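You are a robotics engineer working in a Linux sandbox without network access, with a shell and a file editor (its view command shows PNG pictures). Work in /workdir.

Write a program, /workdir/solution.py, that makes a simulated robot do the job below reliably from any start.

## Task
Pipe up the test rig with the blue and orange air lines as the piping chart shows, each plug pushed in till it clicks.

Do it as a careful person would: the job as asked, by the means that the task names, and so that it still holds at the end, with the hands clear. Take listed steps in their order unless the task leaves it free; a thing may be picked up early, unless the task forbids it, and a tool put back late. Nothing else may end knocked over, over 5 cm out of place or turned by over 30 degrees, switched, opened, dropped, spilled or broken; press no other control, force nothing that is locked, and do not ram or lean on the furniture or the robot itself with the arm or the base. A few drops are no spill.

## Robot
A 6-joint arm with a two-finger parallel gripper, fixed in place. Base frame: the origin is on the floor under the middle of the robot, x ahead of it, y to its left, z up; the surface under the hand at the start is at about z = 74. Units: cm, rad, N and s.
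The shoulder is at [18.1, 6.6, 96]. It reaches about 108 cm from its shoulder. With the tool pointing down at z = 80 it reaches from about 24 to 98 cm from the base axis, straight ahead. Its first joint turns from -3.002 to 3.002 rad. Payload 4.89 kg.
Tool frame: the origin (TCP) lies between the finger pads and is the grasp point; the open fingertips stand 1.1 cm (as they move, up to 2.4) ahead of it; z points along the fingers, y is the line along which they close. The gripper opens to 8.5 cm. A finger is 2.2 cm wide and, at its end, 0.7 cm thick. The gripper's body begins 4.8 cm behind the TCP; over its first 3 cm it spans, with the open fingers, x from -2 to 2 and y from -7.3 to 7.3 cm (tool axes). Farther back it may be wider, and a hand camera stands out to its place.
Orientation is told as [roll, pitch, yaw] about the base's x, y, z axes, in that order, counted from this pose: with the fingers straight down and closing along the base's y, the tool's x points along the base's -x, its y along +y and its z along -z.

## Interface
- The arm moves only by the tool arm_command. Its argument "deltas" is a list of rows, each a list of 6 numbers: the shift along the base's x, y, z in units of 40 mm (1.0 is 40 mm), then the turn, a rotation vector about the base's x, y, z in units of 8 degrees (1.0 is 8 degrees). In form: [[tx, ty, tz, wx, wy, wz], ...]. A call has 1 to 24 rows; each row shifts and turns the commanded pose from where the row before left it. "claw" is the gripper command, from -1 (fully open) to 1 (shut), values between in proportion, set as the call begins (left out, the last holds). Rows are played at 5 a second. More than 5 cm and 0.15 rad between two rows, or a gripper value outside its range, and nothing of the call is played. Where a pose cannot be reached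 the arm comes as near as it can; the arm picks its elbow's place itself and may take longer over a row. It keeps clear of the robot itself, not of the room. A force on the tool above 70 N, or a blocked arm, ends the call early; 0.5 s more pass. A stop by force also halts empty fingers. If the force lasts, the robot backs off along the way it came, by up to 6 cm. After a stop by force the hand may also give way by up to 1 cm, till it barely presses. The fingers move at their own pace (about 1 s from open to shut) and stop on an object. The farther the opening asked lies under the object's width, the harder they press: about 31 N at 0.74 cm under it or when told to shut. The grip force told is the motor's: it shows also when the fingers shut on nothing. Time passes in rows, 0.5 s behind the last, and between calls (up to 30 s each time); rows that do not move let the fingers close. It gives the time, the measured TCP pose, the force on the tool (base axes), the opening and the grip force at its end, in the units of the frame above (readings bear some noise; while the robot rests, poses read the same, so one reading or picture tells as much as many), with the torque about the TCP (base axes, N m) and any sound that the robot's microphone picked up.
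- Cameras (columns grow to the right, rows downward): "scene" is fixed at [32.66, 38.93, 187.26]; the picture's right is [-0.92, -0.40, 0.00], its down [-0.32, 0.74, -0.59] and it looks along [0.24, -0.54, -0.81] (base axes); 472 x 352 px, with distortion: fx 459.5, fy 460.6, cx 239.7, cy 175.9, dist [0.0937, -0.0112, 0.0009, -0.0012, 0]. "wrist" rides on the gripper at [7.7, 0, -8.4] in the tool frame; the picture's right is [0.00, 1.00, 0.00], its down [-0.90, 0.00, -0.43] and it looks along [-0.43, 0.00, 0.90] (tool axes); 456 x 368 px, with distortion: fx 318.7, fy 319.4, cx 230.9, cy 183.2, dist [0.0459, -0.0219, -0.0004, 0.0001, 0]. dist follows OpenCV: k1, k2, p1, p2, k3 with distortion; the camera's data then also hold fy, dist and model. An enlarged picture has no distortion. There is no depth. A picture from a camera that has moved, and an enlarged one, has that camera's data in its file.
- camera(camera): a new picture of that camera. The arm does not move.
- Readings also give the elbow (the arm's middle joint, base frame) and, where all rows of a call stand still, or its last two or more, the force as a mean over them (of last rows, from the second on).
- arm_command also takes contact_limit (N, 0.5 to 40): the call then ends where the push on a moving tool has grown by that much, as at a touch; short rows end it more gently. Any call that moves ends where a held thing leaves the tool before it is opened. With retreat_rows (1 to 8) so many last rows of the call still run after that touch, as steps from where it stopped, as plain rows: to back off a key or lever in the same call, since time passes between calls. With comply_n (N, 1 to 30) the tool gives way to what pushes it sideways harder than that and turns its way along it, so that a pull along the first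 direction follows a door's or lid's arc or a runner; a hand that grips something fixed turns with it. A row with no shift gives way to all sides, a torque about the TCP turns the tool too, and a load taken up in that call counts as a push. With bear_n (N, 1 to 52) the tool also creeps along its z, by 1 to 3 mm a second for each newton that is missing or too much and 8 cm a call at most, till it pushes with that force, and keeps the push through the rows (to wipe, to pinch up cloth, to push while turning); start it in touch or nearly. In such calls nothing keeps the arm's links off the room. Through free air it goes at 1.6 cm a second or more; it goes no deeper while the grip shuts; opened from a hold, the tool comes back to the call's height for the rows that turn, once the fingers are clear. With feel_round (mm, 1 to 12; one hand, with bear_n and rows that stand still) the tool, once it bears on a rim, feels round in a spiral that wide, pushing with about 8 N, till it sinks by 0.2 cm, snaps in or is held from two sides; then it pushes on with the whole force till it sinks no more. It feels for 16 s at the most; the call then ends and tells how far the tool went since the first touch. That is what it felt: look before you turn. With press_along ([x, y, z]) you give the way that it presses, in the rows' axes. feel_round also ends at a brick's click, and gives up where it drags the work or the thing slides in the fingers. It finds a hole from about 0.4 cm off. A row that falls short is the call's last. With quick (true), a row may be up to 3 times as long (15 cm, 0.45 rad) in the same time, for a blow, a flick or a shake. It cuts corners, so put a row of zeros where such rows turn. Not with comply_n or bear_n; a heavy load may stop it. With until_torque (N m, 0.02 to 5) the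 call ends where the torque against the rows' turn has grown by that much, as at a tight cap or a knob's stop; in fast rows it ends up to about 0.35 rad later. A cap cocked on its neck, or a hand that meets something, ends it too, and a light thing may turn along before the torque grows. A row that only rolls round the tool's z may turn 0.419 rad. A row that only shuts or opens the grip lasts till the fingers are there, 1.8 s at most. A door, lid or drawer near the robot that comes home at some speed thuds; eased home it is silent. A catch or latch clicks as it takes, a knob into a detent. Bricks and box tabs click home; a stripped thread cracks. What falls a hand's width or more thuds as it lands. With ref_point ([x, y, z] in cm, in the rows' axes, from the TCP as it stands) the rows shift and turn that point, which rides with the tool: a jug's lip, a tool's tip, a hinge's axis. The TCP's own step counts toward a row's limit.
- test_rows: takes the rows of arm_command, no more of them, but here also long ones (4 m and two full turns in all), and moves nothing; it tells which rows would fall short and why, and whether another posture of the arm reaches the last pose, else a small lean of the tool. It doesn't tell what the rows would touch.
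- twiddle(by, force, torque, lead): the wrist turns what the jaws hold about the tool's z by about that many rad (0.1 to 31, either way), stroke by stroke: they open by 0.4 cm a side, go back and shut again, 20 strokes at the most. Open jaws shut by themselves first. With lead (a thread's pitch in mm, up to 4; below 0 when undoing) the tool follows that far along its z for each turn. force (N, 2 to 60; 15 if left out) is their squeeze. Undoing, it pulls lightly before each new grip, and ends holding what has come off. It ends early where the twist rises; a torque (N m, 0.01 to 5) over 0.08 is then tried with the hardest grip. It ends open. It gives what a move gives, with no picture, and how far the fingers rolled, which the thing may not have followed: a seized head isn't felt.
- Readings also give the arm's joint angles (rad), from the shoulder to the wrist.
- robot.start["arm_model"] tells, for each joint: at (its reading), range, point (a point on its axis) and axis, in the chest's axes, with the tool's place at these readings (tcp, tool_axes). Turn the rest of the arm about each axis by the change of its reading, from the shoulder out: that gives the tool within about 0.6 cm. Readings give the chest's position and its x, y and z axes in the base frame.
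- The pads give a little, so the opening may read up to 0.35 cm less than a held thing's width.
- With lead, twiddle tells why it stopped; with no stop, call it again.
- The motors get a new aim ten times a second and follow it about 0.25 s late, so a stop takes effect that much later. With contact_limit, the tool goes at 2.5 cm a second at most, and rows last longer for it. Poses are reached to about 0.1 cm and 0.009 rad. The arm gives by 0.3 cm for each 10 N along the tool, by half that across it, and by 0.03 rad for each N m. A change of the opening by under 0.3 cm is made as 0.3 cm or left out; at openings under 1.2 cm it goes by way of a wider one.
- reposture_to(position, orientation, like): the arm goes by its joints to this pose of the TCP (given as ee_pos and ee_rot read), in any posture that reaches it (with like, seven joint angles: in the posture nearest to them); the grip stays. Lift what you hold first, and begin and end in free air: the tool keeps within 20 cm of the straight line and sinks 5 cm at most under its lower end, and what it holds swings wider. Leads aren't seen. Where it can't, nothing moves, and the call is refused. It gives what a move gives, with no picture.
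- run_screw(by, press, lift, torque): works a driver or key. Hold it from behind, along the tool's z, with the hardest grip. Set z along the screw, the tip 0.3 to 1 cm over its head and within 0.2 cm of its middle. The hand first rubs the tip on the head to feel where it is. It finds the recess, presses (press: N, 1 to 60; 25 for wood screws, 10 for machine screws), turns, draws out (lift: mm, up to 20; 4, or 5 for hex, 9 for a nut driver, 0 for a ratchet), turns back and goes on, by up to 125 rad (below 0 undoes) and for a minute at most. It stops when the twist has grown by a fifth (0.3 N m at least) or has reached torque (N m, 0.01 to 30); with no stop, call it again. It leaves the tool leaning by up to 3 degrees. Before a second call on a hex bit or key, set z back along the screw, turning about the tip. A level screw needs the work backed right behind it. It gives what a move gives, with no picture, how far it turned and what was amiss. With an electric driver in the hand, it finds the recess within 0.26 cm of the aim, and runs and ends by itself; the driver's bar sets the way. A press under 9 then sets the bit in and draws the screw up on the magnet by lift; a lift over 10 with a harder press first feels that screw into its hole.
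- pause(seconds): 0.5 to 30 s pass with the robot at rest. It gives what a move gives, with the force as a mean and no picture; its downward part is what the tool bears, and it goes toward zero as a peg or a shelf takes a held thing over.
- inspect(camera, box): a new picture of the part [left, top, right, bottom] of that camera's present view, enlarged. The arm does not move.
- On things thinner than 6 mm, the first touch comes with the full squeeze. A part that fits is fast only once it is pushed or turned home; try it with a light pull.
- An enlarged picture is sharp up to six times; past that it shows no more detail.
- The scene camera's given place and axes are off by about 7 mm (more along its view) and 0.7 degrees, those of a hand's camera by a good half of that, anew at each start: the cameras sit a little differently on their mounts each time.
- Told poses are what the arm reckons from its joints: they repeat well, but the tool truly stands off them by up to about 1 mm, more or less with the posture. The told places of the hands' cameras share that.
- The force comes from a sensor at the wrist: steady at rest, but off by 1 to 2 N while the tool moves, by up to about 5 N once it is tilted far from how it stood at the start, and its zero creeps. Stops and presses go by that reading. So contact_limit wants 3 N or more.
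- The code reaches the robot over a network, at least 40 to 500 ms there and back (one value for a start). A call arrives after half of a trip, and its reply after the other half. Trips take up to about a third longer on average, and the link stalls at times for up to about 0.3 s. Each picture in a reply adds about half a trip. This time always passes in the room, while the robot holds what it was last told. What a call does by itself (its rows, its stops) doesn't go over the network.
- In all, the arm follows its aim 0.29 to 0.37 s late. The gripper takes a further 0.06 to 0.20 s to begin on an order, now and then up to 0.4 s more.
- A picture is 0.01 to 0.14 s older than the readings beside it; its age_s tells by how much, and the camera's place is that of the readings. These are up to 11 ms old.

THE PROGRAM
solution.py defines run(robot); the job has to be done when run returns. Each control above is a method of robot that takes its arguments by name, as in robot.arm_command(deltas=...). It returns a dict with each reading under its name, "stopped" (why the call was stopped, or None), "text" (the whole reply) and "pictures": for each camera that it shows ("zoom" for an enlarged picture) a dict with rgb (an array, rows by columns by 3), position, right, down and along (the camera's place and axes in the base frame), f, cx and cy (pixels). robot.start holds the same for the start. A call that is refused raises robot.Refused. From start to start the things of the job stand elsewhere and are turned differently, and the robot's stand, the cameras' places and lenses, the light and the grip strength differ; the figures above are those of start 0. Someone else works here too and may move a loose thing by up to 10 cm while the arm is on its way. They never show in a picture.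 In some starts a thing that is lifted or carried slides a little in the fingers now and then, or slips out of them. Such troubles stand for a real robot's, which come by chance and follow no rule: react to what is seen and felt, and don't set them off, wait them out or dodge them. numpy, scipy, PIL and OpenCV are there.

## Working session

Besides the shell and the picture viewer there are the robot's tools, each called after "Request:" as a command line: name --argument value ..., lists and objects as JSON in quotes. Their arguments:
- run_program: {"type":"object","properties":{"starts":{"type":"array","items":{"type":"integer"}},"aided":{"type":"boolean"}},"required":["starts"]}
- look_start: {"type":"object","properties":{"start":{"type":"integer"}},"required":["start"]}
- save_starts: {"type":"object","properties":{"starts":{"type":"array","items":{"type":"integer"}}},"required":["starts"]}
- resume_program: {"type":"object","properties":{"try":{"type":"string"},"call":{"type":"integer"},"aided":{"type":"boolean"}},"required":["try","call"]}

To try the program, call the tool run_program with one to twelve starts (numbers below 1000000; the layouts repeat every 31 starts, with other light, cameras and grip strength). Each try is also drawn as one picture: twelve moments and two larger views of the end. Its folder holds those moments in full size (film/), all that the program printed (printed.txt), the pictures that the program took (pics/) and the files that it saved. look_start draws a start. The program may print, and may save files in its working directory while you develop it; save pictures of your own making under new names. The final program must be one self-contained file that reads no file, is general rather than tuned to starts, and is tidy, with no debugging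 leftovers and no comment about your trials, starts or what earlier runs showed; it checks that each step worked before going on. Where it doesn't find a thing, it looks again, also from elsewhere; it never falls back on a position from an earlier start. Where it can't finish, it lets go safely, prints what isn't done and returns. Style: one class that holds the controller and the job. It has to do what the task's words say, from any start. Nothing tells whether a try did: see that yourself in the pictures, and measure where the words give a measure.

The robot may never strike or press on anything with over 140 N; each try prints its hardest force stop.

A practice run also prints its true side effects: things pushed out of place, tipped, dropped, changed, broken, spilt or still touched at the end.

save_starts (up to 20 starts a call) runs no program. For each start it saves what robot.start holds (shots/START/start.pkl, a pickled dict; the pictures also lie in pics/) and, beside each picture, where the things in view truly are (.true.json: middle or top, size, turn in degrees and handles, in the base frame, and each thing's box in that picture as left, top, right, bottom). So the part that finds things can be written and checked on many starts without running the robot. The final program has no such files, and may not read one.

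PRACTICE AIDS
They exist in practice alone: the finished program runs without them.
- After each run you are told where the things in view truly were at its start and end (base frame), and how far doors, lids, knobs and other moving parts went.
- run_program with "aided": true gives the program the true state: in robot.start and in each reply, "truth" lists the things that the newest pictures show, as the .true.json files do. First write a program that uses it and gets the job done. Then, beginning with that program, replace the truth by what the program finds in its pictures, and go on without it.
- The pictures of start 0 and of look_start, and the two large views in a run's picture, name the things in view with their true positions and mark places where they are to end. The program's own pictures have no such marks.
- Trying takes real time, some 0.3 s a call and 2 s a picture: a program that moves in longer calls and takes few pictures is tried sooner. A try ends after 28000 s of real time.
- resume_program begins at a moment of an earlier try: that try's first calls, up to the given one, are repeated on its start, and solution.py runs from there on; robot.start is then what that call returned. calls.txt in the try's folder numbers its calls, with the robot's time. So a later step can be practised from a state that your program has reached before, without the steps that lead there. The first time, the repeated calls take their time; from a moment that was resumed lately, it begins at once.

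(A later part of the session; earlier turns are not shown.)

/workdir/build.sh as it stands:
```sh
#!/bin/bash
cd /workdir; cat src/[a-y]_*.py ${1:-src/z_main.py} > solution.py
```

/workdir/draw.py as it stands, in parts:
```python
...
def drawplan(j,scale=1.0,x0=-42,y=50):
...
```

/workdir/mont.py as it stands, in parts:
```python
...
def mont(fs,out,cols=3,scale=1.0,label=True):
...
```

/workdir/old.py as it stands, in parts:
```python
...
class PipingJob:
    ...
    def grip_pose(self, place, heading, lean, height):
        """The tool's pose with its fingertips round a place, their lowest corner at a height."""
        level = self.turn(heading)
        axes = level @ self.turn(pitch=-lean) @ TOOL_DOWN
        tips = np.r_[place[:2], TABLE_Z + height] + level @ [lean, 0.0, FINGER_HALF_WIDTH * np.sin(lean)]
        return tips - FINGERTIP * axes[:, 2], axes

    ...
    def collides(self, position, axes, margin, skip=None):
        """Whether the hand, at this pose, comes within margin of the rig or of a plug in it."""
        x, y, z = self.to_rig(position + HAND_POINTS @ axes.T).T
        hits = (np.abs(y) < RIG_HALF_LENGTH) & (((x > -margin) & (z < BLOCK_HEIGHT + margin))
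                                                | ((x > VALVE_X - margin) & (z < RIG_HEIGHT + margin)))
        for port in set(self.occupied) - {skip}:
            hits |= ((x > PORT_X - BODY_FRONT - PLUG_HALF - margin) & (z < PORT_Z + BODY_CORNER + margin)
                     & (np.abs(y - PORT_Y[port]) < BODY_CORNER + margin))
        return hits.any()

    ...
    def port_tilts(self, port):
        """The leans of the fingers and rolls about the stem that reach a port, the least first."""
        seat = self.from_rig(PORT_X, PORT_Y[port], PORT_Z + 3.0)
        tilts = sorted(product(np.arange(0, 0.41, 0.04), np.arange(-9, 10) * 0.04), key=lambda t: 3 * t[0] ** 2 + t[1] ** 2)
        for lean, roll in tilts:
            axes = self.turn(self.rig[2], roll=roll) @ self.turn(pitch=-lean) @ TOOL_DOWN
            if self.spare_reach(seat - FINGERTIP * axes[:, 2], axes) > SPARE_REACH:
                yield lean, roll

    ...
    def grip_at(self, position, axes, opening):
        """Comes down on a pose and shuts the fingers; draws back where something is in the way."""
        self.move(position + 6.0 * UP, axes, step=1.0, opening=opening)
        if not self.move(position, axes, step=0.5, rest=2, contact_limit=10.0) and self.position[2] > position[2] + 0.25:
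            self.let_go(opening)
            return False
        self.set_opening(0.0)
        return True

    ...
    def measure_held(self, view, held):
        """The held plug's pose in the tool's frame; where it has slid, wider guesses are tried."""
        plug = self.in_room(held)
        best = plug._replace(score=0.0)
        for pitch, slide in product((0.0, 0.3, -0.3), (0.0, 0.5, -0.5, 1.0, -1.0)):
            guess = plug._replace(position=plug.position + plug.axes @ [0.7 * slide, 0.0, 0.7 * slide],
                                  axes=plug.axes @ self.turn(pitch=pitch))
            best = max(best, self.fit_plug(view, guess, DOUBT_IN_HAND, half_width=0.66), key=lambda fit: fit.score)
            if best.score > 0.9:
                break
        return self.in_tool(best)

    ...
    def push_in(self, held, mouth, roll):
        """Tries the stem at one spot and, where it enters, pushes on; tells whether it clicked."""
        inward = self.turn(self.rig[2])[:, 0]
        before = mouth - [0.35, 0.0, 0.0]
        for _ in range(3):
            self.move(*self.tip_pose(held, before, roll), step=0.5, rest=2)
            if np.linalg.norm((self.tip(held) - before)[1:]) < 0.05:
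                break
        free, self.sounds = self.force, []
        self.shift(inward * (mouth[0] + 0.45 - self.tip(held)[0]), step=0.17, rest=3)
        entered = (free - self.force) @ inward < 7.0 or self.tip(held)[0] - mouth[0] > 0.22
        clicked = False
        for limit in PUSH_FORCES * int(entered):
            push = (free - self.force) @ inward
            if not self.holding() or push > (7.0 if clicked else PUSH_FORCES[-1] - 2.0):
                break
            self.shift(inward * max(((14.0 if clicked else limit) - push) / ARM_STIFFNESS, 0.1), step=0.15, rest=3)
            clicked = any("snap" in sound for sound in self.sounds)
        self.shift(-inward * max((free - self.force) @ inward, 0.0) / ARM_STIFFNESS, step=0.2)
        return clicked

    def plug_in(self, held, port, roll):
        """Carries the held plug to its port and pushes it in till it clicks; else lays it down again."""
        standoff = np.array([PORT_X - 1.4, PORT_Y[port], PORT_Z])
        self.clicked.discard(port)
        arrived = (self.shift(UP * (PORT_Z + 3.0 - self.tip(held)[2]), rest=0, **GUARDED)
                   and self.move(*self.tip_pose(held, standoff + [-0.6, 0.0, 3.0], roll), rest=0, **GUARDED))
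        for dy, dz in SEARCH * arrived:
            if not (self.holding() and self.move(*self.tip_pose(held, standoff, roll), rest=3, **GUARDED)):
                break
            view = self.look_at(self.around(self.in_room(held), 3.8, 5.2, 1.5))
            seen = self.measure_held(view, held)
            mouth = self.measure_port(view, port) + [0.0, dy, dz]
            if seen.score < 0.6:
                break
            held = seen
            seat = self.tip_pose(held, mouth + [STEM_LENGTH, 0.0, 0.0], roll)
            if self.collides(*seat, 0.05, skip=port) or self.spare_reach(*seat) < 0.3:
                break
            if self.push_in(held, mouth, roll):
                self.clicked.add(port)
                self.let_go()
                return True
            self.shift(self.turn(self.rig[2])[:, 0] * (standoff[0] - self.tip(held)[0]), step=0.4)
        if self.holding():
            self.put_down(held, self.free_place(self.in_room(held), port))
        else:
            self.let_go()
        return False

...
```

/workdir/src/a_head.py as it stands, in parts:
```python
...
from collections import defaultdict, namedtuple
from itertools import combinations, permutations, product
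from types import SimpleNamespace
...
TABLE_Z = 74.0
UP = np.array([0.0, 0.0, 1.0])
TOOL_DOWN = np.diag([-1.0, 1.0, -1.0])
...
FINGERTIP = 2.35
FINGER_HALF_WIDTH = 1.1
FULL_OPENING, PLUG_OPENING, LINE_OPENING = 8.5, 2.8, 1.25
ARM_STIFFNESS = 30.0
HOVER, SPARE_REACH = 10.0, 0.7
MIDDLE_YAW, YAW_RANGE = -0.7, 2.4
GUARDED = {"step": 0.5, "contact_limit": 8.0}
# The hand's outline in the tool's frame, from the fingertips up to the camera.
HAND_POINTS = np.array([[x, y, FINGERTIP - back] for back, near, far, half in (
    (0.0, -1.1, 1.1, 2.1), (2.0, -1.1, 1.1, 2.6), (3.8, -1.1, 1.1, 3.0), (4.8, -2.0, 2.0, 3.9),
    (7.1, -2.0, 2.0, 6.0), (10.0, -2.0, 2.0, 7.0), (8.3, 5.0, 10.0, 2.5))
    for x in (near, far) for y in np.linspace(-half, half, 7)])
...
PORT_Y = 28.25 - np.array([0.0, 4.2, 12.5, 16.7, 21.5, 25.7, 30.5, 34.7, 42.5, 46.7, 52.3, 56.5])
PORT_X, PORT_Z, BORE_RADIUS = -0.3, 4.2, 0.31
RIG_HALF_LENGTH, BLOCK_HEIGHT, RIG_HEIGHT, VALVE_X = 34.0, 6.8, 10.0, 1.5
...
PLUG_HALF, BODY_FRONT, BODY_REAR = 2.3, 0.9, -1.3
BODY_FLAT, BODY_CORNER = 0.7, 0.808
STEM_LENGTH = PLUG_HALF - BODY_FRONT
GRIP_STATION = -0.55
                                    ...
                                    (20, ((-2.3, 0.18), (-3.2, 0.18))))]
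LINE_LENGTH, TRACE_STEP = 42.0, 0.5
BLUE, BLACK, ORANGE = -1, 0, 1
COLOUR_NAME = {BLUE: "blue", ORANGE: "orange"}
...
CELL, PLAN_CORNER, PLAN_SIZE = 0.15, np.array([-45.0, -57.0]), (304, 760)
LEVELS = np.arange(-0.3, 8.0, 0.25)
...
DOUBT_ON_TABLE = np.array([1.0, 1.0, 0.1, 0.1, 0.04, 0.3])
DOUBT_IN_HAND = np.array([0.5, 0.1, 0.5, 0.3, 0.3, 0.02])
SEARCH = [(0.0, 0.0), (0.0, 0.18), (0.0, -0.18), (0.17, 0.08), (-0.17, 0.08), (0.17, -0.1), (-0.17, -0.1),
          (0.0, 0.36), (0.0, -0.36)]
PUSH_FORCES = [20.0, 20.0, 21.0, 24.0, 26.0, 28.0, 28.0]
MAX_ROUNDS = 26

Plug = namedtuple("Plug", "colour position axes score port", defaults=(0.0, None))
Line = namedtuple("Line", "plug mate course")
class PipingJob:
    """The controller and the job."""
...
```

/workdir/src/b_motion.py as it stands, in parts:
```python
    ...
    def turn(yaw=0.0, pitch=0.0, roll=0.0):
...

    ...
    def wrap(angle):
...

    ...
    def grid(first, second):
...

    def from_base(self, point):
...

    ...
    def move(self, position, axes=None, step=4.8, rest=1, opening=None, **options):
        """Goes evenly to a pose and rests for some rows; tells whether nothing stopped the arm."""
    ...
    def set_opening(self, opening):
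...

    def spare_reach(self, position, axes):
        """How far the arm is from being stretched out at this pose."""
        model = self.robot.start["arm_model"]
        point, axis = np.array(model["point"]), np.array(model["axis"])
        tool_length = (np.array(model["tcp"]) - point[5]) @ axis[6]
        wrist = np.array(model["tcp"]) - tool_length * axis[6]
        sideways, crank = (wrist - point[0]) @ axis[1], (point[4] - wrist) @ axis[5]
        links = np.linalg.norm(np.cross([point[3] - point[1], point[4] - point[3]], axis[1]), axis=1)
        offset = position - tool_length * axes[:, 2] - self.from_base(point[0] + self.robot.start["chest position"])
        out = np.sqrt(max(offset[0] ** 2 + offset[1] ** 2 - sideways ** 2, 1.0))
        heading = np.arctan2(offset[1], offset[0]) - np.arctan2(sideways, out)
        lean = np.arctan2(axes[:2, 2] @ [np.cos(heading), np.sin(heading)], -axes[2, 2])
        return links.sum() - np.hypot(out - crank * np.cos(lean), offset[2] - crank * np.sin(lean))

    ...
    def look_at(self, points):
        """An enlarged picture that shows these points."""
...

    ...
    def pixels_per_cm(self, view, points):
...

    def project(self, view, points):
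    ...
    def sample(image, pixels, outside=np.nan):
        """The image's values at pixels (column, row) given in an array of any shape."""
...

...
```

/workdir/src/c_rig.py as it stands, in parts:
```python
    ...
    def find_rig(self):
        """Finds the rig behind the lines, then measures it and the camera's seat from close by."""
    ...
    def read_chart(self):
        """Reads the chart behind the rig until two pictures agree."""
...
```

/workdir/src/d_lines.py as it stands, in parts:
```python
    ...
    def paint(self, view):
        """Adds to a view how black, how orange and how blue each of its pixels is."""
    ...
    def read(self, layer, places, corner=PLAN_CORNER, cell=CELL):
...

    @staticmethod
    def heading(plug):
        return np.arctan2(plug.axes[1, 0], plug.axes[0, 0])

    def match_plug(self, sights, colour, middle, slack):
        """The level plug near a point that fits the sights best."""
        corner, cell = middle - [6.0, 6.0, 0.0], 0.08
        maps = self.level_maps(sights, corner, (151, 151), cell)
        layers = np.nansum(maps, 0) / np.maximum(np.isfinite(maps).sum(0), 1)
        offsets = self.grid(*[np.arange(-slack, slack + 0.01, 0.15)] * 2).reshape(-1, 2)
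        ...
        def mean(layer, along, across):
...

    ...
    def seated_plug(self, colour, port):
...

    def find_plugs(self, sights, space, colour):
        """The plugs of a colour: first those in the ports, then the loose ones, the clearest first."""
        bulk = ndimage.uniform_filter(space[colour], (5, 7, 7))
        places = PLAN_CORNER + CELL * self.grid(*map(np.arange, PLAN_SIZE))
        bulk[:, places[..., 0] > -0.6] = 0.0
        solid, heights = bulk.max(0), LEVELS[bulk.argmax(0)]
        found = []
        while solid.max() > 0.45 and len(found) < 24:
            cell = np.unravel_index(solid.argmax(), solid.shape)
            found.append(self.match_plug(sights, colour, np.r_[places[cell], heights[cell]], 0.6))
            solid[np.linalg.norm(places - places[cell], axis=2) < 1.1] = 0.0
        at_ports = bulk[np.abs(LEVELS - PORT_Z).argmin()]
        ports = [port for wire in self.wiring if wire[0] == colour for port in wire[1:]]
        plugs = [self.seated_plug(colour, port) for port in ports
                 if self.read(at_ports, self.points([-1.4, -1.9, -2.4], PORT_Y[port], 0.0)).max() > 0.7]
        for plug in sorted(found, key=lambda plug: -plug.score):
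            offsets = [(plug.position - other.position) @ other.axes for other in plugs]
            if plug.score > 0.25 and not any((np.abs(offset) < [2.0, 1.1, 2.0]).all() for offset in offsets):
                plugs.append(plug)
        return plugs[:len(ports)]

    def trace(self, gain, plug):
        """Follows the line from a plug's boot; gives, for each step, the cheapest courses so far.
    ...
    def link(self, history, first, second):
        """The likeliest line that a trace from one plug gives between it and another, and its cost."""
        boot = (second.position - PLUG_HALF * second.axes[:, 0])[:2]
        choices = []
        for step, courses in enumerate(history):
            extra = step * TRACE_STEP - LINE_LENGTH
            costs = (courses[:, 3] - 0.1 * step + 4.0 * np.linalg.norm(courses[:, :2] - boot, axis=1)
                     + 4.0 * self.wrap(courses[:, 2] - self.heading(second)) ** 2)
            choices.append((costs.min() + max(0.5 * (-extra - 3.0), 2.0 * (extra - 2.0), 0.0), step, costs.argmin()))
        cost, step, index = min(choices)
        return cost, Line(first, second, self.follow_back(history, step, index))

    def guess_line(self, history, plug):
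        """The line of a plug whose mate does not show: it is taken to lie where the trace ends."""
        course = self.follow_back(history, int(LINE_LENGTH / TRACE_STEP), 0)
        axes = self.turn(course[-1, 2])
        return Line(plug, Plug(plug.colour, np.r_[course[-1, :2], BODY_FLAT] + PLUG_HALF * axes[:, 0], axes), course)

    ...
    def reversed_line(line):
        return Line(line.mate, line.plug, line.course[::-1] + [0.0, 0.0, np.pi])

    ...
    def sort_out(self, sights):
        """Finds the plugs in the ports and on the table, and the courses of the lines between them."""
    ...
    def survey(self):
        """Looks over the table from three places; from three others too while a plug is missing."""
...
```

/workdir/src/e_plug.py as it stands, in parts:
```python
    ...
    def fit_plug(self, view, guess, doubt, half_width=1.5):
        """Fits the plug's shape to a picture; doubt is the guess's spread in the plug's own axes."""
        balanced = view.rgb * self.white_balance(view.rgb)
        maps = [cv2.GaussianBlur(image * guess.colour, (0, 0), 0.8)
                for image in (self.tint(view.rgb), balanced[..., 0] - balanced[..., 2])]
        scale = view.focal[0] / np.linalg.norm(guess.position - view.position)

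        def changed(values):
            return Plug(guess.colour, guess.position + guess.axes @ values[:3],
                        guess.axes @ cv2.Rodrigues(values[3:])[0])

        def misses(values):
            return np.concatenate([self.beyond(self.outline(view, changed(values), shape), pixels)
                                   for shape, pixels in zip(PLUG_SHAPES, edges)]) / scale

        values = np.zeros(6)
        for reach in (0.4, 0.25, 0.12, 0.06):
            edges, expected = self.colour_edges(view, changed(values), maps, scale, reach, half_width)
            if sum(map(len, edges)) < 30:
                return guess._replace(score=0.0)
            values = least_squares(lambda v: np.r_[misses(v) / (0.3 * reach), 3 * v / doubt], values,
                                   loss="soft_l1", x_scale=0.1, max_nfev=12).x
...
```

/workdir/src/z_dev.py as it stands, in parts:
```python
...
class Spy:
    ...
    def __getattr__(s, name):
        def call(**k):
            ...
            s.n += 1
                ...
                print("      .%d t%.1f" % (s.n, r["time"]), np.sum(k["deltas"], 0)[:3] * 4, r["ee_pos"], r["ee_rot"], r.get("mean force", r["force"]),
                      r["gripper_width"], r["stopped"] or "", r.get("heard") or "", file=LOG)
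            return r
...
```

View /workdir/v/a.png

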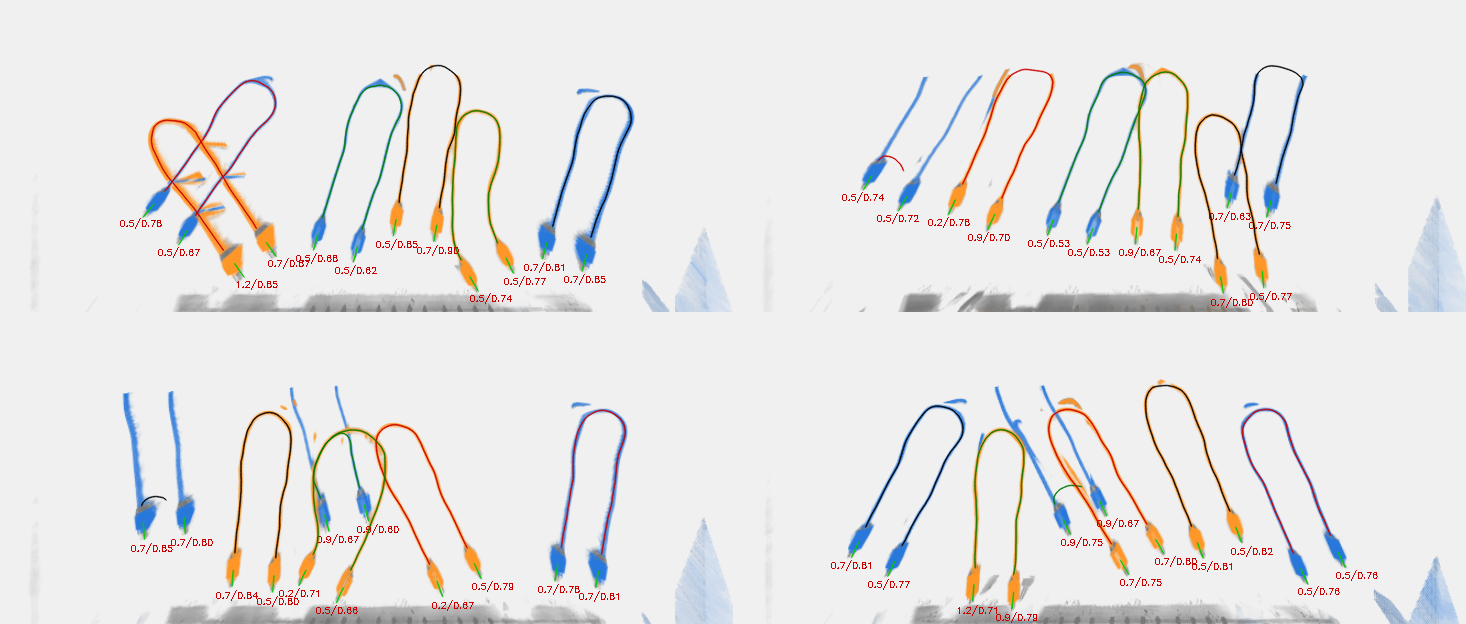

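```bash
cd /workdir && grep -h -A1 -E "^\s+\.[0-9]+ t[0-9.]+ \[0\. 0\. 0\.\]" runs/013*/log.txt | grep -oE "\] 1\.[1-9][0-9]?  " | sort | uniq -c | tr '\n' ' '
python3 - <<'E'
s=open('/workdir/src/d_lines.py').read()
def rep(x,y):
    global s
    assert x in s,x
    s=s.replace(x,y)
rep("""        bulk = ndimage.uniform_filter(space[colour], (5, 7, 7))
""","""        bulk = ndimage.uniform_filter(space[colour], (3, 7, 7))
""")
rep("solid, heights = bulk.max(0), LEVELS[bulk.argmax(0)]","solid, heights = bulk.max(0), LEVELS[ndimage.uniform_filter(bulk ** 2, (1, 13, 13)).argmax(0)]")
rep('''    @staticmethod
    def follow_back(history, step, index):
        """The course, as rows of x, y and heading, that leads to one entry of a trace."""
        course = []
        for courses in history[step::-1]:
            course.insert(0, courses[index, :3])
            index = int(courses[index, 4])
        return np.array(course)
''','''    def follow_back(self, history, colour, step, index):
        """The course, as rows of x, y, z and heading, that leads to one entry of a trace."""
        rows = []
        for courses in history[step::-1]:
            rows.insert(0, courses[index])
            index = int(courses[index, 4])
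        rows = np.array(rows)
        heights = ndimage.median_filter(self.read(self.heights[colour], rows), 9, mode="nearest")
        return np.c_[rows[:, :2], np.maximum(heights, LINE_RADIUS), ndimage.uniform_filter1d(rows[:, 2], 5)]
''')
rep("""        for step, courses in enumerate(history):
            extra""","""        for step, courses in list(enumerate(history))[int((LINE_LENGTH - 9) / TRACE_STEP):]:
            extra""")
rep("self.follow_back(history, step, index)","self.follow_back(history, first.colour, step, index)")
rep("""self.follow_back(history, int(LINE_LENGTH / TRACE_STEP), 0)
        axes = self.turn(course[-1, 2])
        return Line(plug, Plug(plug.colour, np.r_[course[-1, :2], BODY_FLAT] + PLUG_HALF * axes[:, 0], axes), course)""",
"""self.follow_back(history, plug.colour, int(LINE_LENGTH / TRACE_STEP), 0)
        axes = self.turn(course[-1, 3])
        return Line(plug, Plug(plug.colour, course[-1, :3] + PLUG_HALF * axes[:, 0], axes), course)""")
rep("[0.0, 0.0, np.pi])","[0.0, 0.0, 0.0, np.pi])")
open('/workdir/src/d_lines.py','w').write(s)

s=open('/workdir/src/b_motion.py').read()
rep('''"""How far the arm is from being stretched out at this pose."""''','''"""How far the arm is from being stretched out at this pose; below 0 too where the wrist cannot turn so far."""''')
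rep("""        lean = np.arctan2(axes[:2, 2]""","""        if abs(self.angles(axes)[0] - heading) > WRIST_RANGE:
            return -10.0
        lean = np.arctan2(axes[:2, 2]""")
open('/workdir/src/b_motion.py','w').write(s)

s=open('/workdir/src/e_plug.py').read()
rep("scale = view.focal[0] / np.linalg.norm(guess.position - view.position)","scale = self.pixels_per_cm(view, guess.position)")
open('/workdir/src/e_plug.py','w').write(s)

s=open('/workdir/src/a_head.py').read()
rep("MIDDLE_YAW, YAW_RANGE = -0.7, 2.4","MIDDLE_YAW, WRIST_RANGE = -0.55, 2.8")
rep("FULL_OPENING, PLUG_OPENING, LINE_OPENING = 8.5, 2.8, 1.25","FULL_OPENING, PLUG_OPENING, LINE_OPENING = 8.5, 2.5, 1.5")
rep("FINGER_HALF_WIDTH = 1.1","FINGER_HALF_WIDTH, FINGER_THICKNESS = 1.1, 0.7")
rep("HOVER, SPARE_REACH = 10.0, 0.7","HOVER, CLEAR_HEIGHT, SPARE_REACH = 11.0, 21.0, 0.7")
rep('"contact_limit": 8.0','"contact_limit": 6.0')
rep("LINE_LENGTH, TRACE_STEP = 42.0, 0.5","""# Discs (station, radius) that cover a plug seen from above.
PLUG_DISCS = np.array([[-1.8, 0.5], [-1.0, 0.8], [-0.2, 0.8], [0.5, 0.8], [1.5, 0.3], [2.0, 0.3]])
LINE_LENGTH, LINE_RADIUS, TRACE_STEP = 42.0, 0.18, 0.5""")
rep("DOUBT_IN_HAND =","DOUBT_ALOFT = np.array([1.0, 1.0, 0.4, 0.3, 0.4, 0.3])\nDOUBT_IN_HAND =")
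rep("MAX_ROUNDS = 26","MAX_ROUNDS = 30")
open('/workdir/src/a_head.py','w').write(s)
E
cat > src/f_hand.py <<'E'
    # ------------------------------------------------------------------ room for the hand

    def grip_pose(self, place, heading, lean, height):
        """The tool's pose with its fingertips round a place, their lowest corner at a height."""
        level = self.turn(heading)
        axes = level @ self.turn(pitch=-lean) @ TOOL_DOWN
        tips = np.r_[place[:2], height] + level @ [lean, 0.0, FINGER_HALF_WIDTH * abs(np.sin(lean))]
        return tips - FINGERTIP * axes[:, 2], axes

    def body_grip(self, plug, lean):
        """The tool's pose that grips a plug's body, with the fingers leaning against its axis."""
        place = plug.position + GRIP_STATION * plug.axes[:, 0]
        lean += np.arcsin(plug.axes[2, 0])
        return self.grip_pose(place, self.heading(plug), lean, max(place[2] - 0.34 - 0.45 * abs(lean), 0.12))

    def collides(self, position, axes, margin, skip=None):
        """Whether the hand, at this pose, comes within margin of the rig or of a plug in it."""
        x, y, z = (position + HAND_POINTS @ axes.T).T
        hits = (np.abs(y) < RIG_HALF_LENGTH) & (((x > -margin) & (z < BLOCK_HEIGHT + margin))
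                                                | ((x > VALVE_X - margin) & (z < RIG_HEIGHT + margin)))
        for port in set(self.occupied) - {skip}:
            hits |= ((x > PORT_X - BODY_FRONT - PLUG_HALF - margin) & (z < PORT_Z + BODY_CORNER + margin)
                     & (np.abs(y - PORT_Y[port]) < BODY_CORNER + margin))
        return hits.any()

    def can_grip(self, position, axes):
        return (axes[2, 2] < -0.75 and self.spare_reach(position + HOVER * UP, axes) > SPARE_REACH
                and not self.collides(position, axes, 0.6))

    def port_tilts(self, port):
        """The leans of the fingers and rolls about the stem that reach a port, the least first."""
        seat = np.array([PORT_X, PORT_Y[port], PORT_Z + 3.0])
        tilts = product(np.arange(0, 0.41, 0.04), np.arange(-9, 10) * 0.04)
        for lean, roll in sorted(tilts, key=lambda tilt: 3 * tilt[0] ** 2 + tilt[1] ** 2):
            axes = self.turn(roll=roll) @ self.turn(pitch=-lean) @ TOOL_DOWN
            if self.spare_reach(seat - FINGERTIP * axes[:, 2], axes) > SPARE_REACH:
                yield lean, roll

    def tilt_for(self, plug, port):
        """The least tilt with which a plug can be gripped and brought into a port, or None."""
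        return next((tilt for tilt in self.port_tilts(port) if self.can_grip(*self.body_grip(plug, tilt[0]))), None)

    @staticmethod
    def discs(line, start=0):
        """Discs (x, y, radius) that cover a line from a step of its course on; wider where it stands high."""
        course = line.course[start:]
        rows = [np.c_[course[:, :2], LINE_RADIUS + 0.15 * course[:, 2]]]
        for plug in [line.mate] if start else line[:2]:
            rows.append(np.c_[plug.position[:2] + PLUG_DISCS[:, :1] * plug.axes[:2, 0], PLUG_DISCS[:, 1]])
        return np.vstack(rows)

    def others(self, line):
        return [other for other in self.lines if line.plug is not other.plug and line.plug is not other.mate]

    def obstacles(self, line, start):
        return np.vstack([self.discs(line, start)] + [self.discs(other) for other in self.others(line)])

    @staticmethod
    def gap(discs, places, headings, half_length, half_width):
        """How far the nearest disc stays off a rectangle round each place; below 0 where it reaches in."""
        dx, dy = (discs[:, axis] - places[..., axis, None] for axis in (0, 1))
        cos, sin = np.cos(headings)[..., None], np.sin(headings)[..., None]
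        along, across = np.abs(dx * cos + dy * sin) - half_length, np.abs(dy * cos - dx * sin) - half_width
        outside = np.hypot(np.maximum(along, 0), np.maximum(across, 0)) + np.minimum(np.maximum(along, across), 0)
        return (outside - discs[:, 2]).min(-1, initial=10.0)

    def room(self, discs, places, headings):
        """How much room there is to spare round plugs at these poses and the fingers that take them."""
        grips = places[..., :2] + GRIP_STATION * np.stack([np.cos(headings), np.sin(headings)], -1)
        return np.minimum(self.gap(discs, grips, headings, FINGER_HALF_WIDTH, PLUG_OPENING / 2 + FINGER_THICKNESS),
                          self.gap(discs, places, headings, PLUG_HALF, 0.3))

    def free_place(self, line, near):
        """A place near a point, within easy reach, where a line's plug and the fingers have room."""
        places = self.grid(np.arange(-22.0, -8.0), near[1] + np.arange(-10.0, 10.1)).reshape(-1, 2)
        places = np.c_[places, np.full(len(places), BODY_FLAT)]
        spare = np.array([self.spare_reach(place + HOVER * UP, TOOL_DOWN) for place in places])
        room = self.room(self.obstacles(line, 60), places, np.zeros(len(places)))
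        costs = np.maximum(2.0 - room, 0) + 0.1 * np.linalg.norm(places - near, axis=1) + np.maximum(3.0 - spare, 0)
        return places[costs.argmin()]

    def line_grip(self, spot):
        """The tool's pose that grips a line at a spot of its course, or None."""
        headings = sorted(self.wrap(spot[3] + np.array([0.0, np.pi])), key=abs)
        poses = (self.grip_pose(spot, heading, lean, max(spot[2] - 1.3, 0.12))
                 for lean, heading in product((0.0, 0.2, 0.4), headings))
        return next((pose for pose in poses if self.can_grip(*pose)), None)

    def pulls(self, line, index):
        """The straight pulls that can start at a step of a line's course, as (cost, shift).

        The plug trails along the course. The fingers must keep off the lines that are plugged
        in: those would cling to the pads and be torn out.
        """
        spot, lengths = line.course[index], np.arange(1, 25) * TRACE_STEP
        fast = [self.discs(other) for other in self.others(line) if {other.plug.port, other.mate.port} != {None}]
        fast, lying = np.vstack([np.zeros((0, 3))] + fast), self.obstacles(line, max(index + 8, 64))
        fingers = (spot[3], FINGER_HALF_WIDTH, LINE_OPENING / 2 + FINGER_THICKNESS)
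        grip_cost = (6.0 * max(0.4 - self.gap(self.obstacles(line, index + 8), spot, *fingers), 0.0)
                     + 3.0 * (1 - self.read(self.plan[line.plug.colour], line.course[index - 2:index + 3]).mean())
                     + abs(line.course[index + 2, 3] - line.course[index - 2, 3]) + 0.025 * index
                     + 1.5 * sum(np.linalg.norm(spot[:2] - other) < 1.5 for other in self.tried))
        ahead = line.course[0, :2] + np.outer(np.arange(9, 0, -1) * TRACE_STEP, line.plug.axes[:2, 0])
        tether = (len(line.course) - index) * TRACE_STEP - 3.0 if line.mate.port is not None else np.inf
        for swerve in (0.0, -0.4, 0.4, -0.9, 0.9):
            path = spot[:2] + np.outer(lengths, self.turn(spot[3] + swerve)[:2, 0])
            track = np.vstack([ahead, line.course[:index + 1, :2], path])
            tips, boots = track[1:25], track[10:34]
            places, headings = (tips + boots) / 2, np.arctan2(*(tips - boots).T[::-1])
            wanted = 1.2 + 0.015 * index + 0.04 * lengths
            costs = (grip_cost + 0.04 * lengths + 0.7 * swerve ** 2
                     + 8.0 * np.maximum(0.7 - np.minimum.accumulate(self.gap(fast, path, *fingers)), 0)
                     + 0.7 * np.maximum(0.2 - np.minimum.accumulate(self.gap(lying, path, *fingers)), 0)
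                     + 1.5 * np.maximum(wanted - self.room(lying, places, headings), 0)
                     + 2.0 * np.maximum(np.linalg.norm(path - line.course[-1, :2], axis=1) - tether, 0)
                     + np.maximum(-33.0 - path[:, 0], 0) + np.maximum(-25.0 - places[:, 0], 0)
                     + np.maximum(np.abs(path[:, 1]) - 44.0, 0) + np.maximum(places[:, 0] + 6.0, 0))
            for step in range(4, len(lengths), 2):
                plug = Plug(line.plug.colour, np.r_[places[step], BODY_FLAT], self.turn(headings[step]))
                yield costs[step], np.r_[path[step] - spot[:2], 0.5], plug

    def plan_pull(self, line, port):
        """The grip on a line and the shift that best bring its plug into the open, or None."""
        grips = {index: pose for index in range(4, 52, 2) if (pose := self.line_grip(line.course[index]))}
        choices = [(*pull, grips[index]) for index in grips for pull in self.pulls(line, index)]
        best = (np.inf, None)
        for cost, shift, plug, (position, axes) in sorted(choices, key=lambda choice: choice[0]):
            if cost < best[0] and self.can_grip(position + shift, axes):
                cost += 0.0 if self.can_grip(*self.body_grip(plug, next(self.port_tilts(port))[0])) else 3.0
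                best = min(best, (cost, (position, axes, shift)), key=lambda choice: choice[0])
        return best[1]

    # ------------------------------------------------------------------ picking up and laying down

    def around(self, plug, back, front, side):
        return plug.position + self.grid([-back, front], [-side, side]) @ plug.axes[:, :2].T

    def examine(self, plug):
        """Looks at a loose plug from close by; gives its exact pose, or None where it is gone."""
        for lean in np.arange(0.0, 0.71, 0.1):
            position, axes = self.grip_pose(plug.position - 0.8 * plug.axes[:, 0], self.heading(plug), lean,
                                            HOVER + plug.position[2])
            if self.spare_reach(position, axes) > SPARE_REACH:
                break
        self.move(position, axes, rest=2, opening=FULL_OPENING)
        view = self.paint(self.look_at(self.around(plug, 5.5, 4.0, 4.0)))
        aloft = plug.position[2] > BODY_FLAT + 0.4
        seen = self.match_plug([[view]], plug.colour, plug.position if aloft else np.r_[plug.position[:2], BODY_FLAT], 0.9)
        if seen.score < 0.25 or seen.axes[:, 0] @ plug.axes[:, 0] < 0.8:
            return None
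        fits = [self.fit_plug(view, seen, DOUBT_ON_TABLE)]
        if aloft or fits[0].score < 0.8:
            fits += [self.fit_plug(view, seen._replace(axes=seen.axes @ self.turn(pitch=pitch)), DOUBT_ALOFT)
                     for pitch in (0.0, 0.3, -0.3, 0.6, -0.6)]
        best = max(fits, key=lambda fit: fit.score)
        return best if best.score > 0.6 else seen

    def in_tool(self, plug):
        return plug._replace(position=(plug.position - self.position) @ self.axes, axes=self.axes.T @ plug.axes)

    def in_room(self, held):
        return held._replace(position=self.position + self.axes @ held.position, axes=self.axes @ held.axes)

    def holding(self):
        return 1.15 < self.state["gripper_width"] < 1.72

    def let_go(self, opening=PLUG_OPENING):
        """Opens the fingers and rises till no line can hang on them; gives way where one pulls."""
        self.set_opening(opening)
        slack = self.force
        self.shift(-2.0 * self.axes[:, 2], rest=0, **GUARDED)
        for _ in range(8):
            if self.move(np.r_[self.position[:2], max(self.position[2], CLEAR_HEIGHT)], rest=0, **GUARDED):
                break
            pull = (self.force - slack) * [1.0, 1.0, 0.0]
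            self.shift(3.0 * pull / (np.linalg.norm(pull) + 0.1) - min(self.position[2] / 10, 1.5) * UP, **GUARDED)

    def grip_at(self, position, axes, opening):
        """Comes down on a pose and shuts the fingers; draws back where something is in the way."""
        self.move(position + HOVER * UP, axes, rest=2, opening=opening)
        if not self.move(position, axes, rest=2, **GUARDED) and self.position[2] > position[2] + 0.25:
            self.let_go(opening)
            return False
        self.set_opening(0.0)
        return True

    def pick_up(self, plug, lean):
        """Grips a loose plug by its body; gives its pose in the tool's frame, or None."""
        if not self.grip_at(*self.body_grip(plug, lean), PLUG_OPENING):
            return None
        if self.holding():
            return self.in_tool(plug)
        self.let_go()
        return None

    def carry_height(self):
        """The height at which a held plug and the fingers pass over all lines."""
        return max(PORT_Z + 3.0, max(line.course[:, 2].max() for line in self.lines) + 2.0)

    def put_down(self, line, held):
        """Lays the held plug down where there is room, and lets go."""
        yaw, pitch, _ = self.angles(self.axes)
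        axes = self.turn(np.clip(yaw, -1.2, 1.2), min(pitch, 0.0)) @ TOOL_DOWN
        place = self.free_place(line, self.in_room(held).position) - axes @ held.position
        high = self.carry_height() + FINGERTIP
        if self.move(np.r_[self.position[:2], high], rest=0, **GUARDED):
            self.move(np.r_[place[:2], high], axes, rest=0, **GUARDED)
        if self.position[0] > -6.0:
            self.move(np.r_[-6.0, self.position[1:]], rest=0, **GUARDED)
        self.move(np.r_[self.position[:2], max(place[2] + 0.2, FINGERTIP + 0.5)], **GUARDED)
        self.let_go()

    def pull_clear(self, line, port):
        """Takes a line where it lies free and pulls its plug out into the open."""
        plan = self.plan_pull(line, port)
        if plan is None:
            return
        position, axes, shift = plan
        self.tried.append(position[:2])
        if not self.grip_at(position, axes, LINE_OPENING):
            return
        if self.state["gripper_width"] < 3 * LINE_RADIUS and not self.shift(shift, **GUARDED):
            self.move(position + 0.5 * UP, **GUARDED)
        self.let_go(LINE_OPENING)

    # ------------------------------------------------------------------ plugging in

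    def tip(self, held):
        plug = self.in_room(held)
        return plug.position + PLUG_HALF * plug.axes[:, 0]

    def tip_pose(self, held, tip, roll):
        """The tool's pose that has the held plug's tip at a place, and its stem along the ports."""
        along = held.axes[:, 0] * [1.0, 0.0, 1.0] / np.linalg.norm(held.axes[::2, 0])
        axes = self.turn(roll=roll) @ np.array([along, [0.0, 1.0, 0.0], np.cross(along, [0.0, 1.0, 0.0])])
        return tip - axes @ (held.position + PLUG_HALF * held.axes[:, 0]), axes

    def measure_held(self, view, held):
        """The held plug's pose in the tool's frame; where it has slid, wider guesses are tried."""
        plug = self.in_room(held)
        best = plug._replace(score=0.0)
        for pitch, slide in product((0.0, 0.3, -0.3), (0.0, 0.5, -0.5, 1.0, -1.0)):
            guess = plug._replace(position=plug.position + plug.axes @ [0.7 * slide, 0.0, 0.7 * slide],
                                  axes=plug.axes @ self.turn(pitch=pitch))
            best = max(best, self.fit_plug(view, guess, DOUBT_IN_HAND, half_width=0.66), key=lambda fit: fit.score)
            if best.score > 0.9:
                break
        return self.in_tool(best)

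    def measure_port(self, view, port):
        """The middle of a port's mouth, as this picture shows it."""
        cell, pad = 0.02, 17
        radius = np.linalg.norm(self.grid(*[np.arange(-23, 24) * cell] * 2), axis=2)
        pattern = np.clip((radius - BORE_RADIUS) / 0.04, -1, 1) * (np.abs(radius - BORE_RADIUS) < 0.14)
        window = self.grid(*[np.arange(-23 - pad, 24 + pad) * cell] * 2)
        points = self.points(PORT_X, PORT_Y[port] + window[..., 0], PORT_Z + window[..., 1])
        patch = self.sample(view.rgb.mean(2), self.project(view, points), 128.0)
        score = cv2.matchTemplate(patch, pattern.astype(np.float32), cv2.TM_CCOEFF_NORMED)
        peak = np.array(np.unravel_index(score.argmax(), score.shape))
        offset = (peak - pad) * cell if score.max() > 0.4 and np.abs(peak - pad).max() < pad else np.zeros(2)
        return np.array([PORT_X, PORT_Y[port] + offset[0], PORT_Z + offset[1]])

    def push_in(self, held, mouth, roll):
        """Tries the stem at one spot and, where it enters, pushes on; tells whether it clicked."""
        before = mouth - 0.35 * INWARD
        for _ in range(3):
            self.move(*self.tip_pose(held, before, roll), step=0.5, rest=2)
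            if np.linalg.norm((self.tip(held) - before)[1:]) < 0.06:
                break
        free, self.sounds = self.force, []
        self.shift(INWARD * (mouth[0] + 0.45 - self.tip(held)[0]), step=0.17, rest=3)
        entered = (free - self.force)[0] < 7.0 or self.tip(held)[0] - mouth[0] > 0.22
        clicked = False
        for limit in PUSH_FORCES * int(entered):
            push = (free - self.force)[0]
            if not self.holding() or push > (7.0 if clicked else PUSH_FORCES[-1] - 2.0):
                break
            self.shift(INWARD * max(((14.0 if clicked else limit) - push) / ARM_STIFFNESS, 0.1), step=0.15, rest=3)
            clicked = any("snap" in sound for sound in self.sounds)
        self.shift(-INWARD * max((free - self.force)[0], 0.0) / ARM_STIFFNESS, step=0.2)
        return clicked

    def plug_in(self, line, held, port, roll):
        """Carries the held plug to its port and pushes it in till it clicks; else lays it down again."""
        standoff = np.array([PORT_X - 1.4, PORT_Y[port], PORT_Z])
        above = np.array([PORT_X - 2.0, PORT_Y[port], self.carry_height()])
        self.clicked.discard(port)
        arrived = (self.shift(UP * (above[2] - self.tip(held)[2]), rest=0, **GUARDED)
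                   and self.move(*self.tip_pose(held, above, roll), rest=0, **GUARDED))
        for dy, dz in SEARCH * arrived:
            if not (self.holding() and self.move(*self.tip_pose(held, standoff, roll), rest=3, **GUARDED)):
                break
            view = self.look_at(self.around(self.in_room(held), 3.8, 5.2, 1.5))
            seen = self.measure_held(view, held)
            mouth = self.measure_port(view, port) + [0.0, dy, dz]
            if seen.score < 0.6:
                break
            held = seen
            seat = self.tip_pose(held, mouth + STEM_LENGTH * INWARD, roll)
            if self.collides(*seat, 0.05, skip=port) or self.spare_reach(*seat) < 0.3:
                break
            if self.push_in(held, mouth, roll):
                self.clicked.add(port)
                self.let_go()
                return True
            self.shift(INWARD * (standoff[0] - self.tip(held)[0]), step=0.4)
        if self.holding():
            self.put_down(line, held)
        else:
            self.let_go()
        return False

    def unplug(self, line):
        """Draws a line's plug out of its port and lays it on the table."""
        lean, roll = next(self.port_tilts(line.plug.port))
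        axes = self.turn(roll=roll) @ self.turn(pitch=-lean) @ TOOL_DOWN
        position = line.plug.position + (lean - 1.0) * INWARD - (FINGERTIP - 0.4) * axes[:, 2]
        if self.grip_at(position, axes, PLUG_OPENING):
            held = self.in_tool(line.plug)
            self.shift(-2.5 * INWARD, step=0.25)
            self.clicked.discard(line.plug.port)
            self.put_down(line, held)

E
sed -i 's/^UP = np.array(\[0.0, 0.0, 1.0\])/INWARD, UP = np.array([1.0, 0.0, 0.0]), np.array([0.0, 0.0, 1.0])/' src/a_head.py
cat > src/g_job.py <<'E'
    # ------------------------------------------------------------------ the job

    def finished_wires(self):
        seated = [(a.colour, *sorted((a.port, b.port))) for a, b, _ in self.lines if {a.port, b.port} <= self.clicked]
        return [wire for wire in self.wiring if wire in seated]

    def from_left(self, line):
        """The line, starting at the plug that has to go into the left port if it is not to curl."""
        turning = line.course[-1, 3] - line.course[0, 3] - self.heading(line.mate) + self.heading(line.plug)
        return line if turning > 0 else self.reversed_line(line)

    @staticmethod
    def loop_of(wire):
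        """Discs along the loop that a line will make between a wire's two ports."""
        left, right = PORT_Y[list(wire[1:])]
        angles = np.linspace(0, np.pi, 60)
        depth = 22.0 - 0.39 * (left - right)
        y = (left + right) / 2 + (left - right) / 2 * np.cos(angles) * (0.75 + 0.25 * np.abs(np.cos(angles)))
        return np.c_[-3.5 - depth * np.sin(angles), y, np.full(len(y), 0.6)]

    def plan_order(self):
        """The loose lines with their wires, in the order that leaves the fewest plugs covered."""
        def covered(line, discs):
            rooms = [self.room(discs, plug.position, self.heading(plug)) for plug in line[:2]]
            return np.sum(1 / (1 + np.exp(1.5 * (np.array(rooms) - 0.5))))

        lines = [self.from_left(line) for line in self.lines if line.plug.port is None and line.mate.port is None]
        wires = [wire for wire in self.wiring if not set(wire[1:]) & set(self.occupied)]
        fast = np.vstack([np.zeros((0, 3))] + [self.discs(line) for line in self.lines if line.plug.port is not None])
        under_line = [[covered(line, self.discs(other)) for other in lines] for line in lines]
        under_loop = [[covered(line, self.loop_of(wire)) for wire in wires] for line in lines]

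        @cache
        def best(lines_left, wires_left):
            plans = []
            for i, k in product(lines_left, wires_left):
                if lines[i].plug.colour == wires[k][0]:
                    ways = [plug.position[1] - PORT_Y[port] for plug, port in zip(lines[i], wires[k][1:])]
                    cost, rest = best(lines_left - {i}, wires_left - {k})
                    cost += np.sum(np.square(ways)) / 500 + sum(
                        0.7 * under_line[i][other] + under_loop[other][k] for other in lines_left - {i})
                    plans.append((cost, [(lines[i], wires[k])] + rest))
            return min(plans, key=lambda plan: plan[0], default=(0.0, []))

        return best(frozenset(range(len(lines))), frozenset(range(len(wires))))[1]

    def open_steps(self):
        """The moves that are open, as (cost, line, port for its first plug); a port of None unplugs."""
        partner = {port: a + b - port for _, a, b in self.wiring for port in (a, b)}
        steps = []
        for line in self.lines + [self.reversed_line(line) for line in self.lines]:
            plug, mate, _ = line
            if plug.port is not None and plug.port not in self.clicked:
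                steps.append((-30.0, line, None))
            elif mate.port is not None and plug.port is None and partner[mate.port] not in self.occupied:
                steps.append((-10.0, line, partner[mate.port]))
            elif plug.port is not None and mate.port != partner[plug.port] and partner[plug.port] in self.occupied:
                steps.append((20.0, line, None))
            elif plug.port is not None and mate.port not in (None, partner[plug.port]):
                steps.append((20.0, line, None))
        for rank, (line, wire) in enumerate(self.plan_order()):
            for end, port in zip((line, self.reversed_line(line)), wire[1:]):
                steps.append((2.0 * rank + 0.02 * abs(end.plug.position[1] - PORT_Y[port]), end, port))
        return steps

    def connect(self, line, port):
        """One attempt to bring a line's first plug into its port, or to make room for that."""
        plug, attempts = line.plug, self.attempts[port]
        pulls = len(list(takewhile(lambda attempt: attempt == "pull", reversed(attempts))))
        room = self.room(self.obstacles(line, 12), plug.position, self.heading(plug))
        if (plug.score == 0 or room < 0.1 - 0.45 * pulls or attempts[-2:] == ["pick"] * 2
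                or self.tilt_for(plug, port) is None):
            attempts.append("pull")
            self.pull_clear(line, port)
            return
        attempts.append("pick")
        seen = self.examine(plug)
        tilt = seen and self.tilt_for(seen, port)
        held = tilt and self.pick_up(seen, tilt[0])
        if held and self.plug_in(line, held, port, tilt[1]):
            attempts.clear()
            self.memory = [tuple(self.seated_plug(end.colour, port) if end is plug else end for end in ends)
                           for ends in self.memory]

    def run(self):
        if not self.find_rig():
            print("Not done: the test rig was not found; nothing is piped up.")
            return
        if not self.read_chart():
            print("Not done: the piping chart could not be read; nothing is piped up.")
            return
        self.survey()
        for _ in range(MAX_ROUNDS):
            steps = self.open_steps()
            if not steps:
                break
            _, line, port = min(steps, key=lambda step: step[0] + 15.0 * (len(self.attempts[step[2]]) // 5))
            if port is None:
                self.unplug(line)
            else:
                self.connect(line, port)
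            self.survey()
        for colour, a, b in self.wiring:
            if (colour, a, b) not in self.finished_wires():
                print(f"Not done: the {COLOUR_NAME[colour]} line between ports {a + 1} and {b + 1}, counted from the left.")
E
python3 - <<'E'
s=open('/workdir/src/a_head.py').read()
s=s.replace("from itertools import combinations, permutations, product","from functools import cache\nfrom itertools import combinations, permutations, product, takewhile")
open('/workdir/src/a_head.py','w').write(s)
s=open('/workdir/src/g_job.py').read()
s=s.replace("""        fast = np.vstack([np.zeros((0, 3))] + [self.discs(line) for line in self.lines if line.plug.port is not None])
""","")
open('/workdir/src/g_job.py','w').write(s)
E
cat >> t9.py <<'E'
    
E
cat > t9.py <<'E'
import pickle,time,json
from draw import *
from mont import mont
np.set_printoptions(precision=2,suppress=True,linewidth=170)
ims=[]
for n in(0,3,6,21):
    j=PipingJob(SimpleNamespace(start=pickle.load(open(f'shots/{n}/start.pkl','rb'))))
    j.wiring=[(-1, 0, 4), (-1, 2, 8), (-1, 6, 11), (1, 1, 5), (1, 3, 9), (1, 7, 10)]
    j.rig,j.mount,out=pickle.load(open(f'runs/014_start{n}/s3.pkl','rb'))
    S=[[j.paint(v) for v in s] for s in out[:3]];j.sort_out(S)
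    T=sum((json.load(open(f'shots/{n}/pics/000_{c}.true.json'))['things'] for c in('scene','wrist')),[])
    P=np.array([j.from_base(t['centre']) for t in T if 'plug' in t['name']])
    E=np.array([p.position-P[np.linalg.norm(P-p.position,axis=1).argmin()] for l in j.lines for p in l[:2]]);E=E[np.abs(E).max(1)<2]
    print(E.mean(0),np.abs(E).max(0),[len(l.course)/2 for l in j.lines],[l.course[:,2].max().round(1) for l in j.lines])
    t=time.time();o=j.plan_order();print([(round(l.plug.position[1]),round(l.mate.position[1]),w[1:]) for l,w in o],time.time()-t)
    im=drawplan(j,1.1)
    q=lambda p:tuple(np.round((np.asarray(p)[:2]-[-42,-50])/CELL*1.1)[::-1].astype(int).tolist())
    for l in j.lines+[j.reversed_line(l) for l in j.lines]:
        r=j.room(j.obstacles(l,12),l.plug.position,j.heading(l.plug))
        if r<0.1:
            t=time.time();p=j.plan_pull(l,5);print(l.plug.position,r,time.time()-t);cv2.arrowedLine(im,q(p[0]),q(p[0]+p[2]),(255,0,255),2)
    ims.append(im)
mont(ims,'v/a.png',2)
E
./build.sh && python3 t9.py
```

```text
      2 ] 1.24         1 ] 1.4         3 ] 1.55         1 ] 1.56        13 ] 1.59        20 ] 1.6         6 ] 1.64         1 ] 1.65         9 ] 1.67        13 ] 1.68         1 ] 1.72   [ 0.38 -0.04 -0.15] [0.63 0.37 0.25] [43.0, 44.0, 43.5, 42.5, 42.5, 43.0] [np.float64(0.7), np.float64(1.7), np.float64(2.7), np.float64(0.8), np.float64(0.8), np.float64(2.8)]
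[(-14, -18, (7, 10)), (9, 4, (3, 9)), (30, 24, (0, 4)), (19, 14, (1, 5)), (-1, -7, (2, 8)), (-25, -29, (6, 11))] 0.024882793426513672
[-10.65 -24.6    0.45] -0.09011765932012747 0.14389324188232422
[-11.4    9.45   0.7 ] -0.21798022531503317 0.13469529151916504
[ 0.2  -0.02 -0.15] [0.33 0.23 0.25] [36.5, 39.5, 43.5, 43.0, 41.5, 43.0] [np.float64(0.8), np.float64(0.3), np.float64(1.0), np.float64(0.4), np.float64(0.4), np.float64(0.7)]
[(10, 5, (3, 9)), (23, 18, (0, 4)), (22, 16, (1, 5)), (-1, -6, (2, 8)), (-15, -20, (7, 10)), (-26, -31, (6, 11))] 0.024169206619262695
[-15.9   17.85   0.7 ] -0.38527956022803345 0.13539719581604004
[-14.85 -19.8    0.45] -1.1472244360871289 0.12731647491455078
[ 0.33  0.05 -0.2 ] [0.47 0.22 0.5 ] [33.5, 43.5, 33.5, 43.0, 43.0, 43.0] [np.float64(0.6), np.float64(0.4), np.float64(0.6), np.float64(0.6), np.float64(1.7), np.float64(1.3)]
[(-3, -8, (7, 10)), (15, 9, (1, 5)), (0, -6, (2, 8)), (32, 26, (0, 4)), (-13, -18, (3, 9)), (-25, -31, (6, 11))] 0.023909330368041992
[-14.25  -5.85   0.7 ] -1.0847779902923216 0.12584233283996582
[-15.6   -0.45   0.7 ] -0.26633266966610336 0.12494063377380371
[ 0.19  0.18 -0.08] [0.38 0.34 0.25] [43.5, 43.5, 33.5, 43.0, 43.0, 43.0] [np.float64(1.3), np.float64(0.5), np.float64(6.1), np.float64(0.6), np.float64(2.9), np.float64(0.4)]
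[(-12, -17, (7, 10)), (8, 3, (3, 9)), (18, 13, (1, 5)), (-5, 0, (2, 8)), (-28, -33, (6, 11)), (32, 27, (0, 4))] 0.025356054306030273
[-16.35  -0.15   0.7 ] -1.2164593682996683 0.13269305229187012
```

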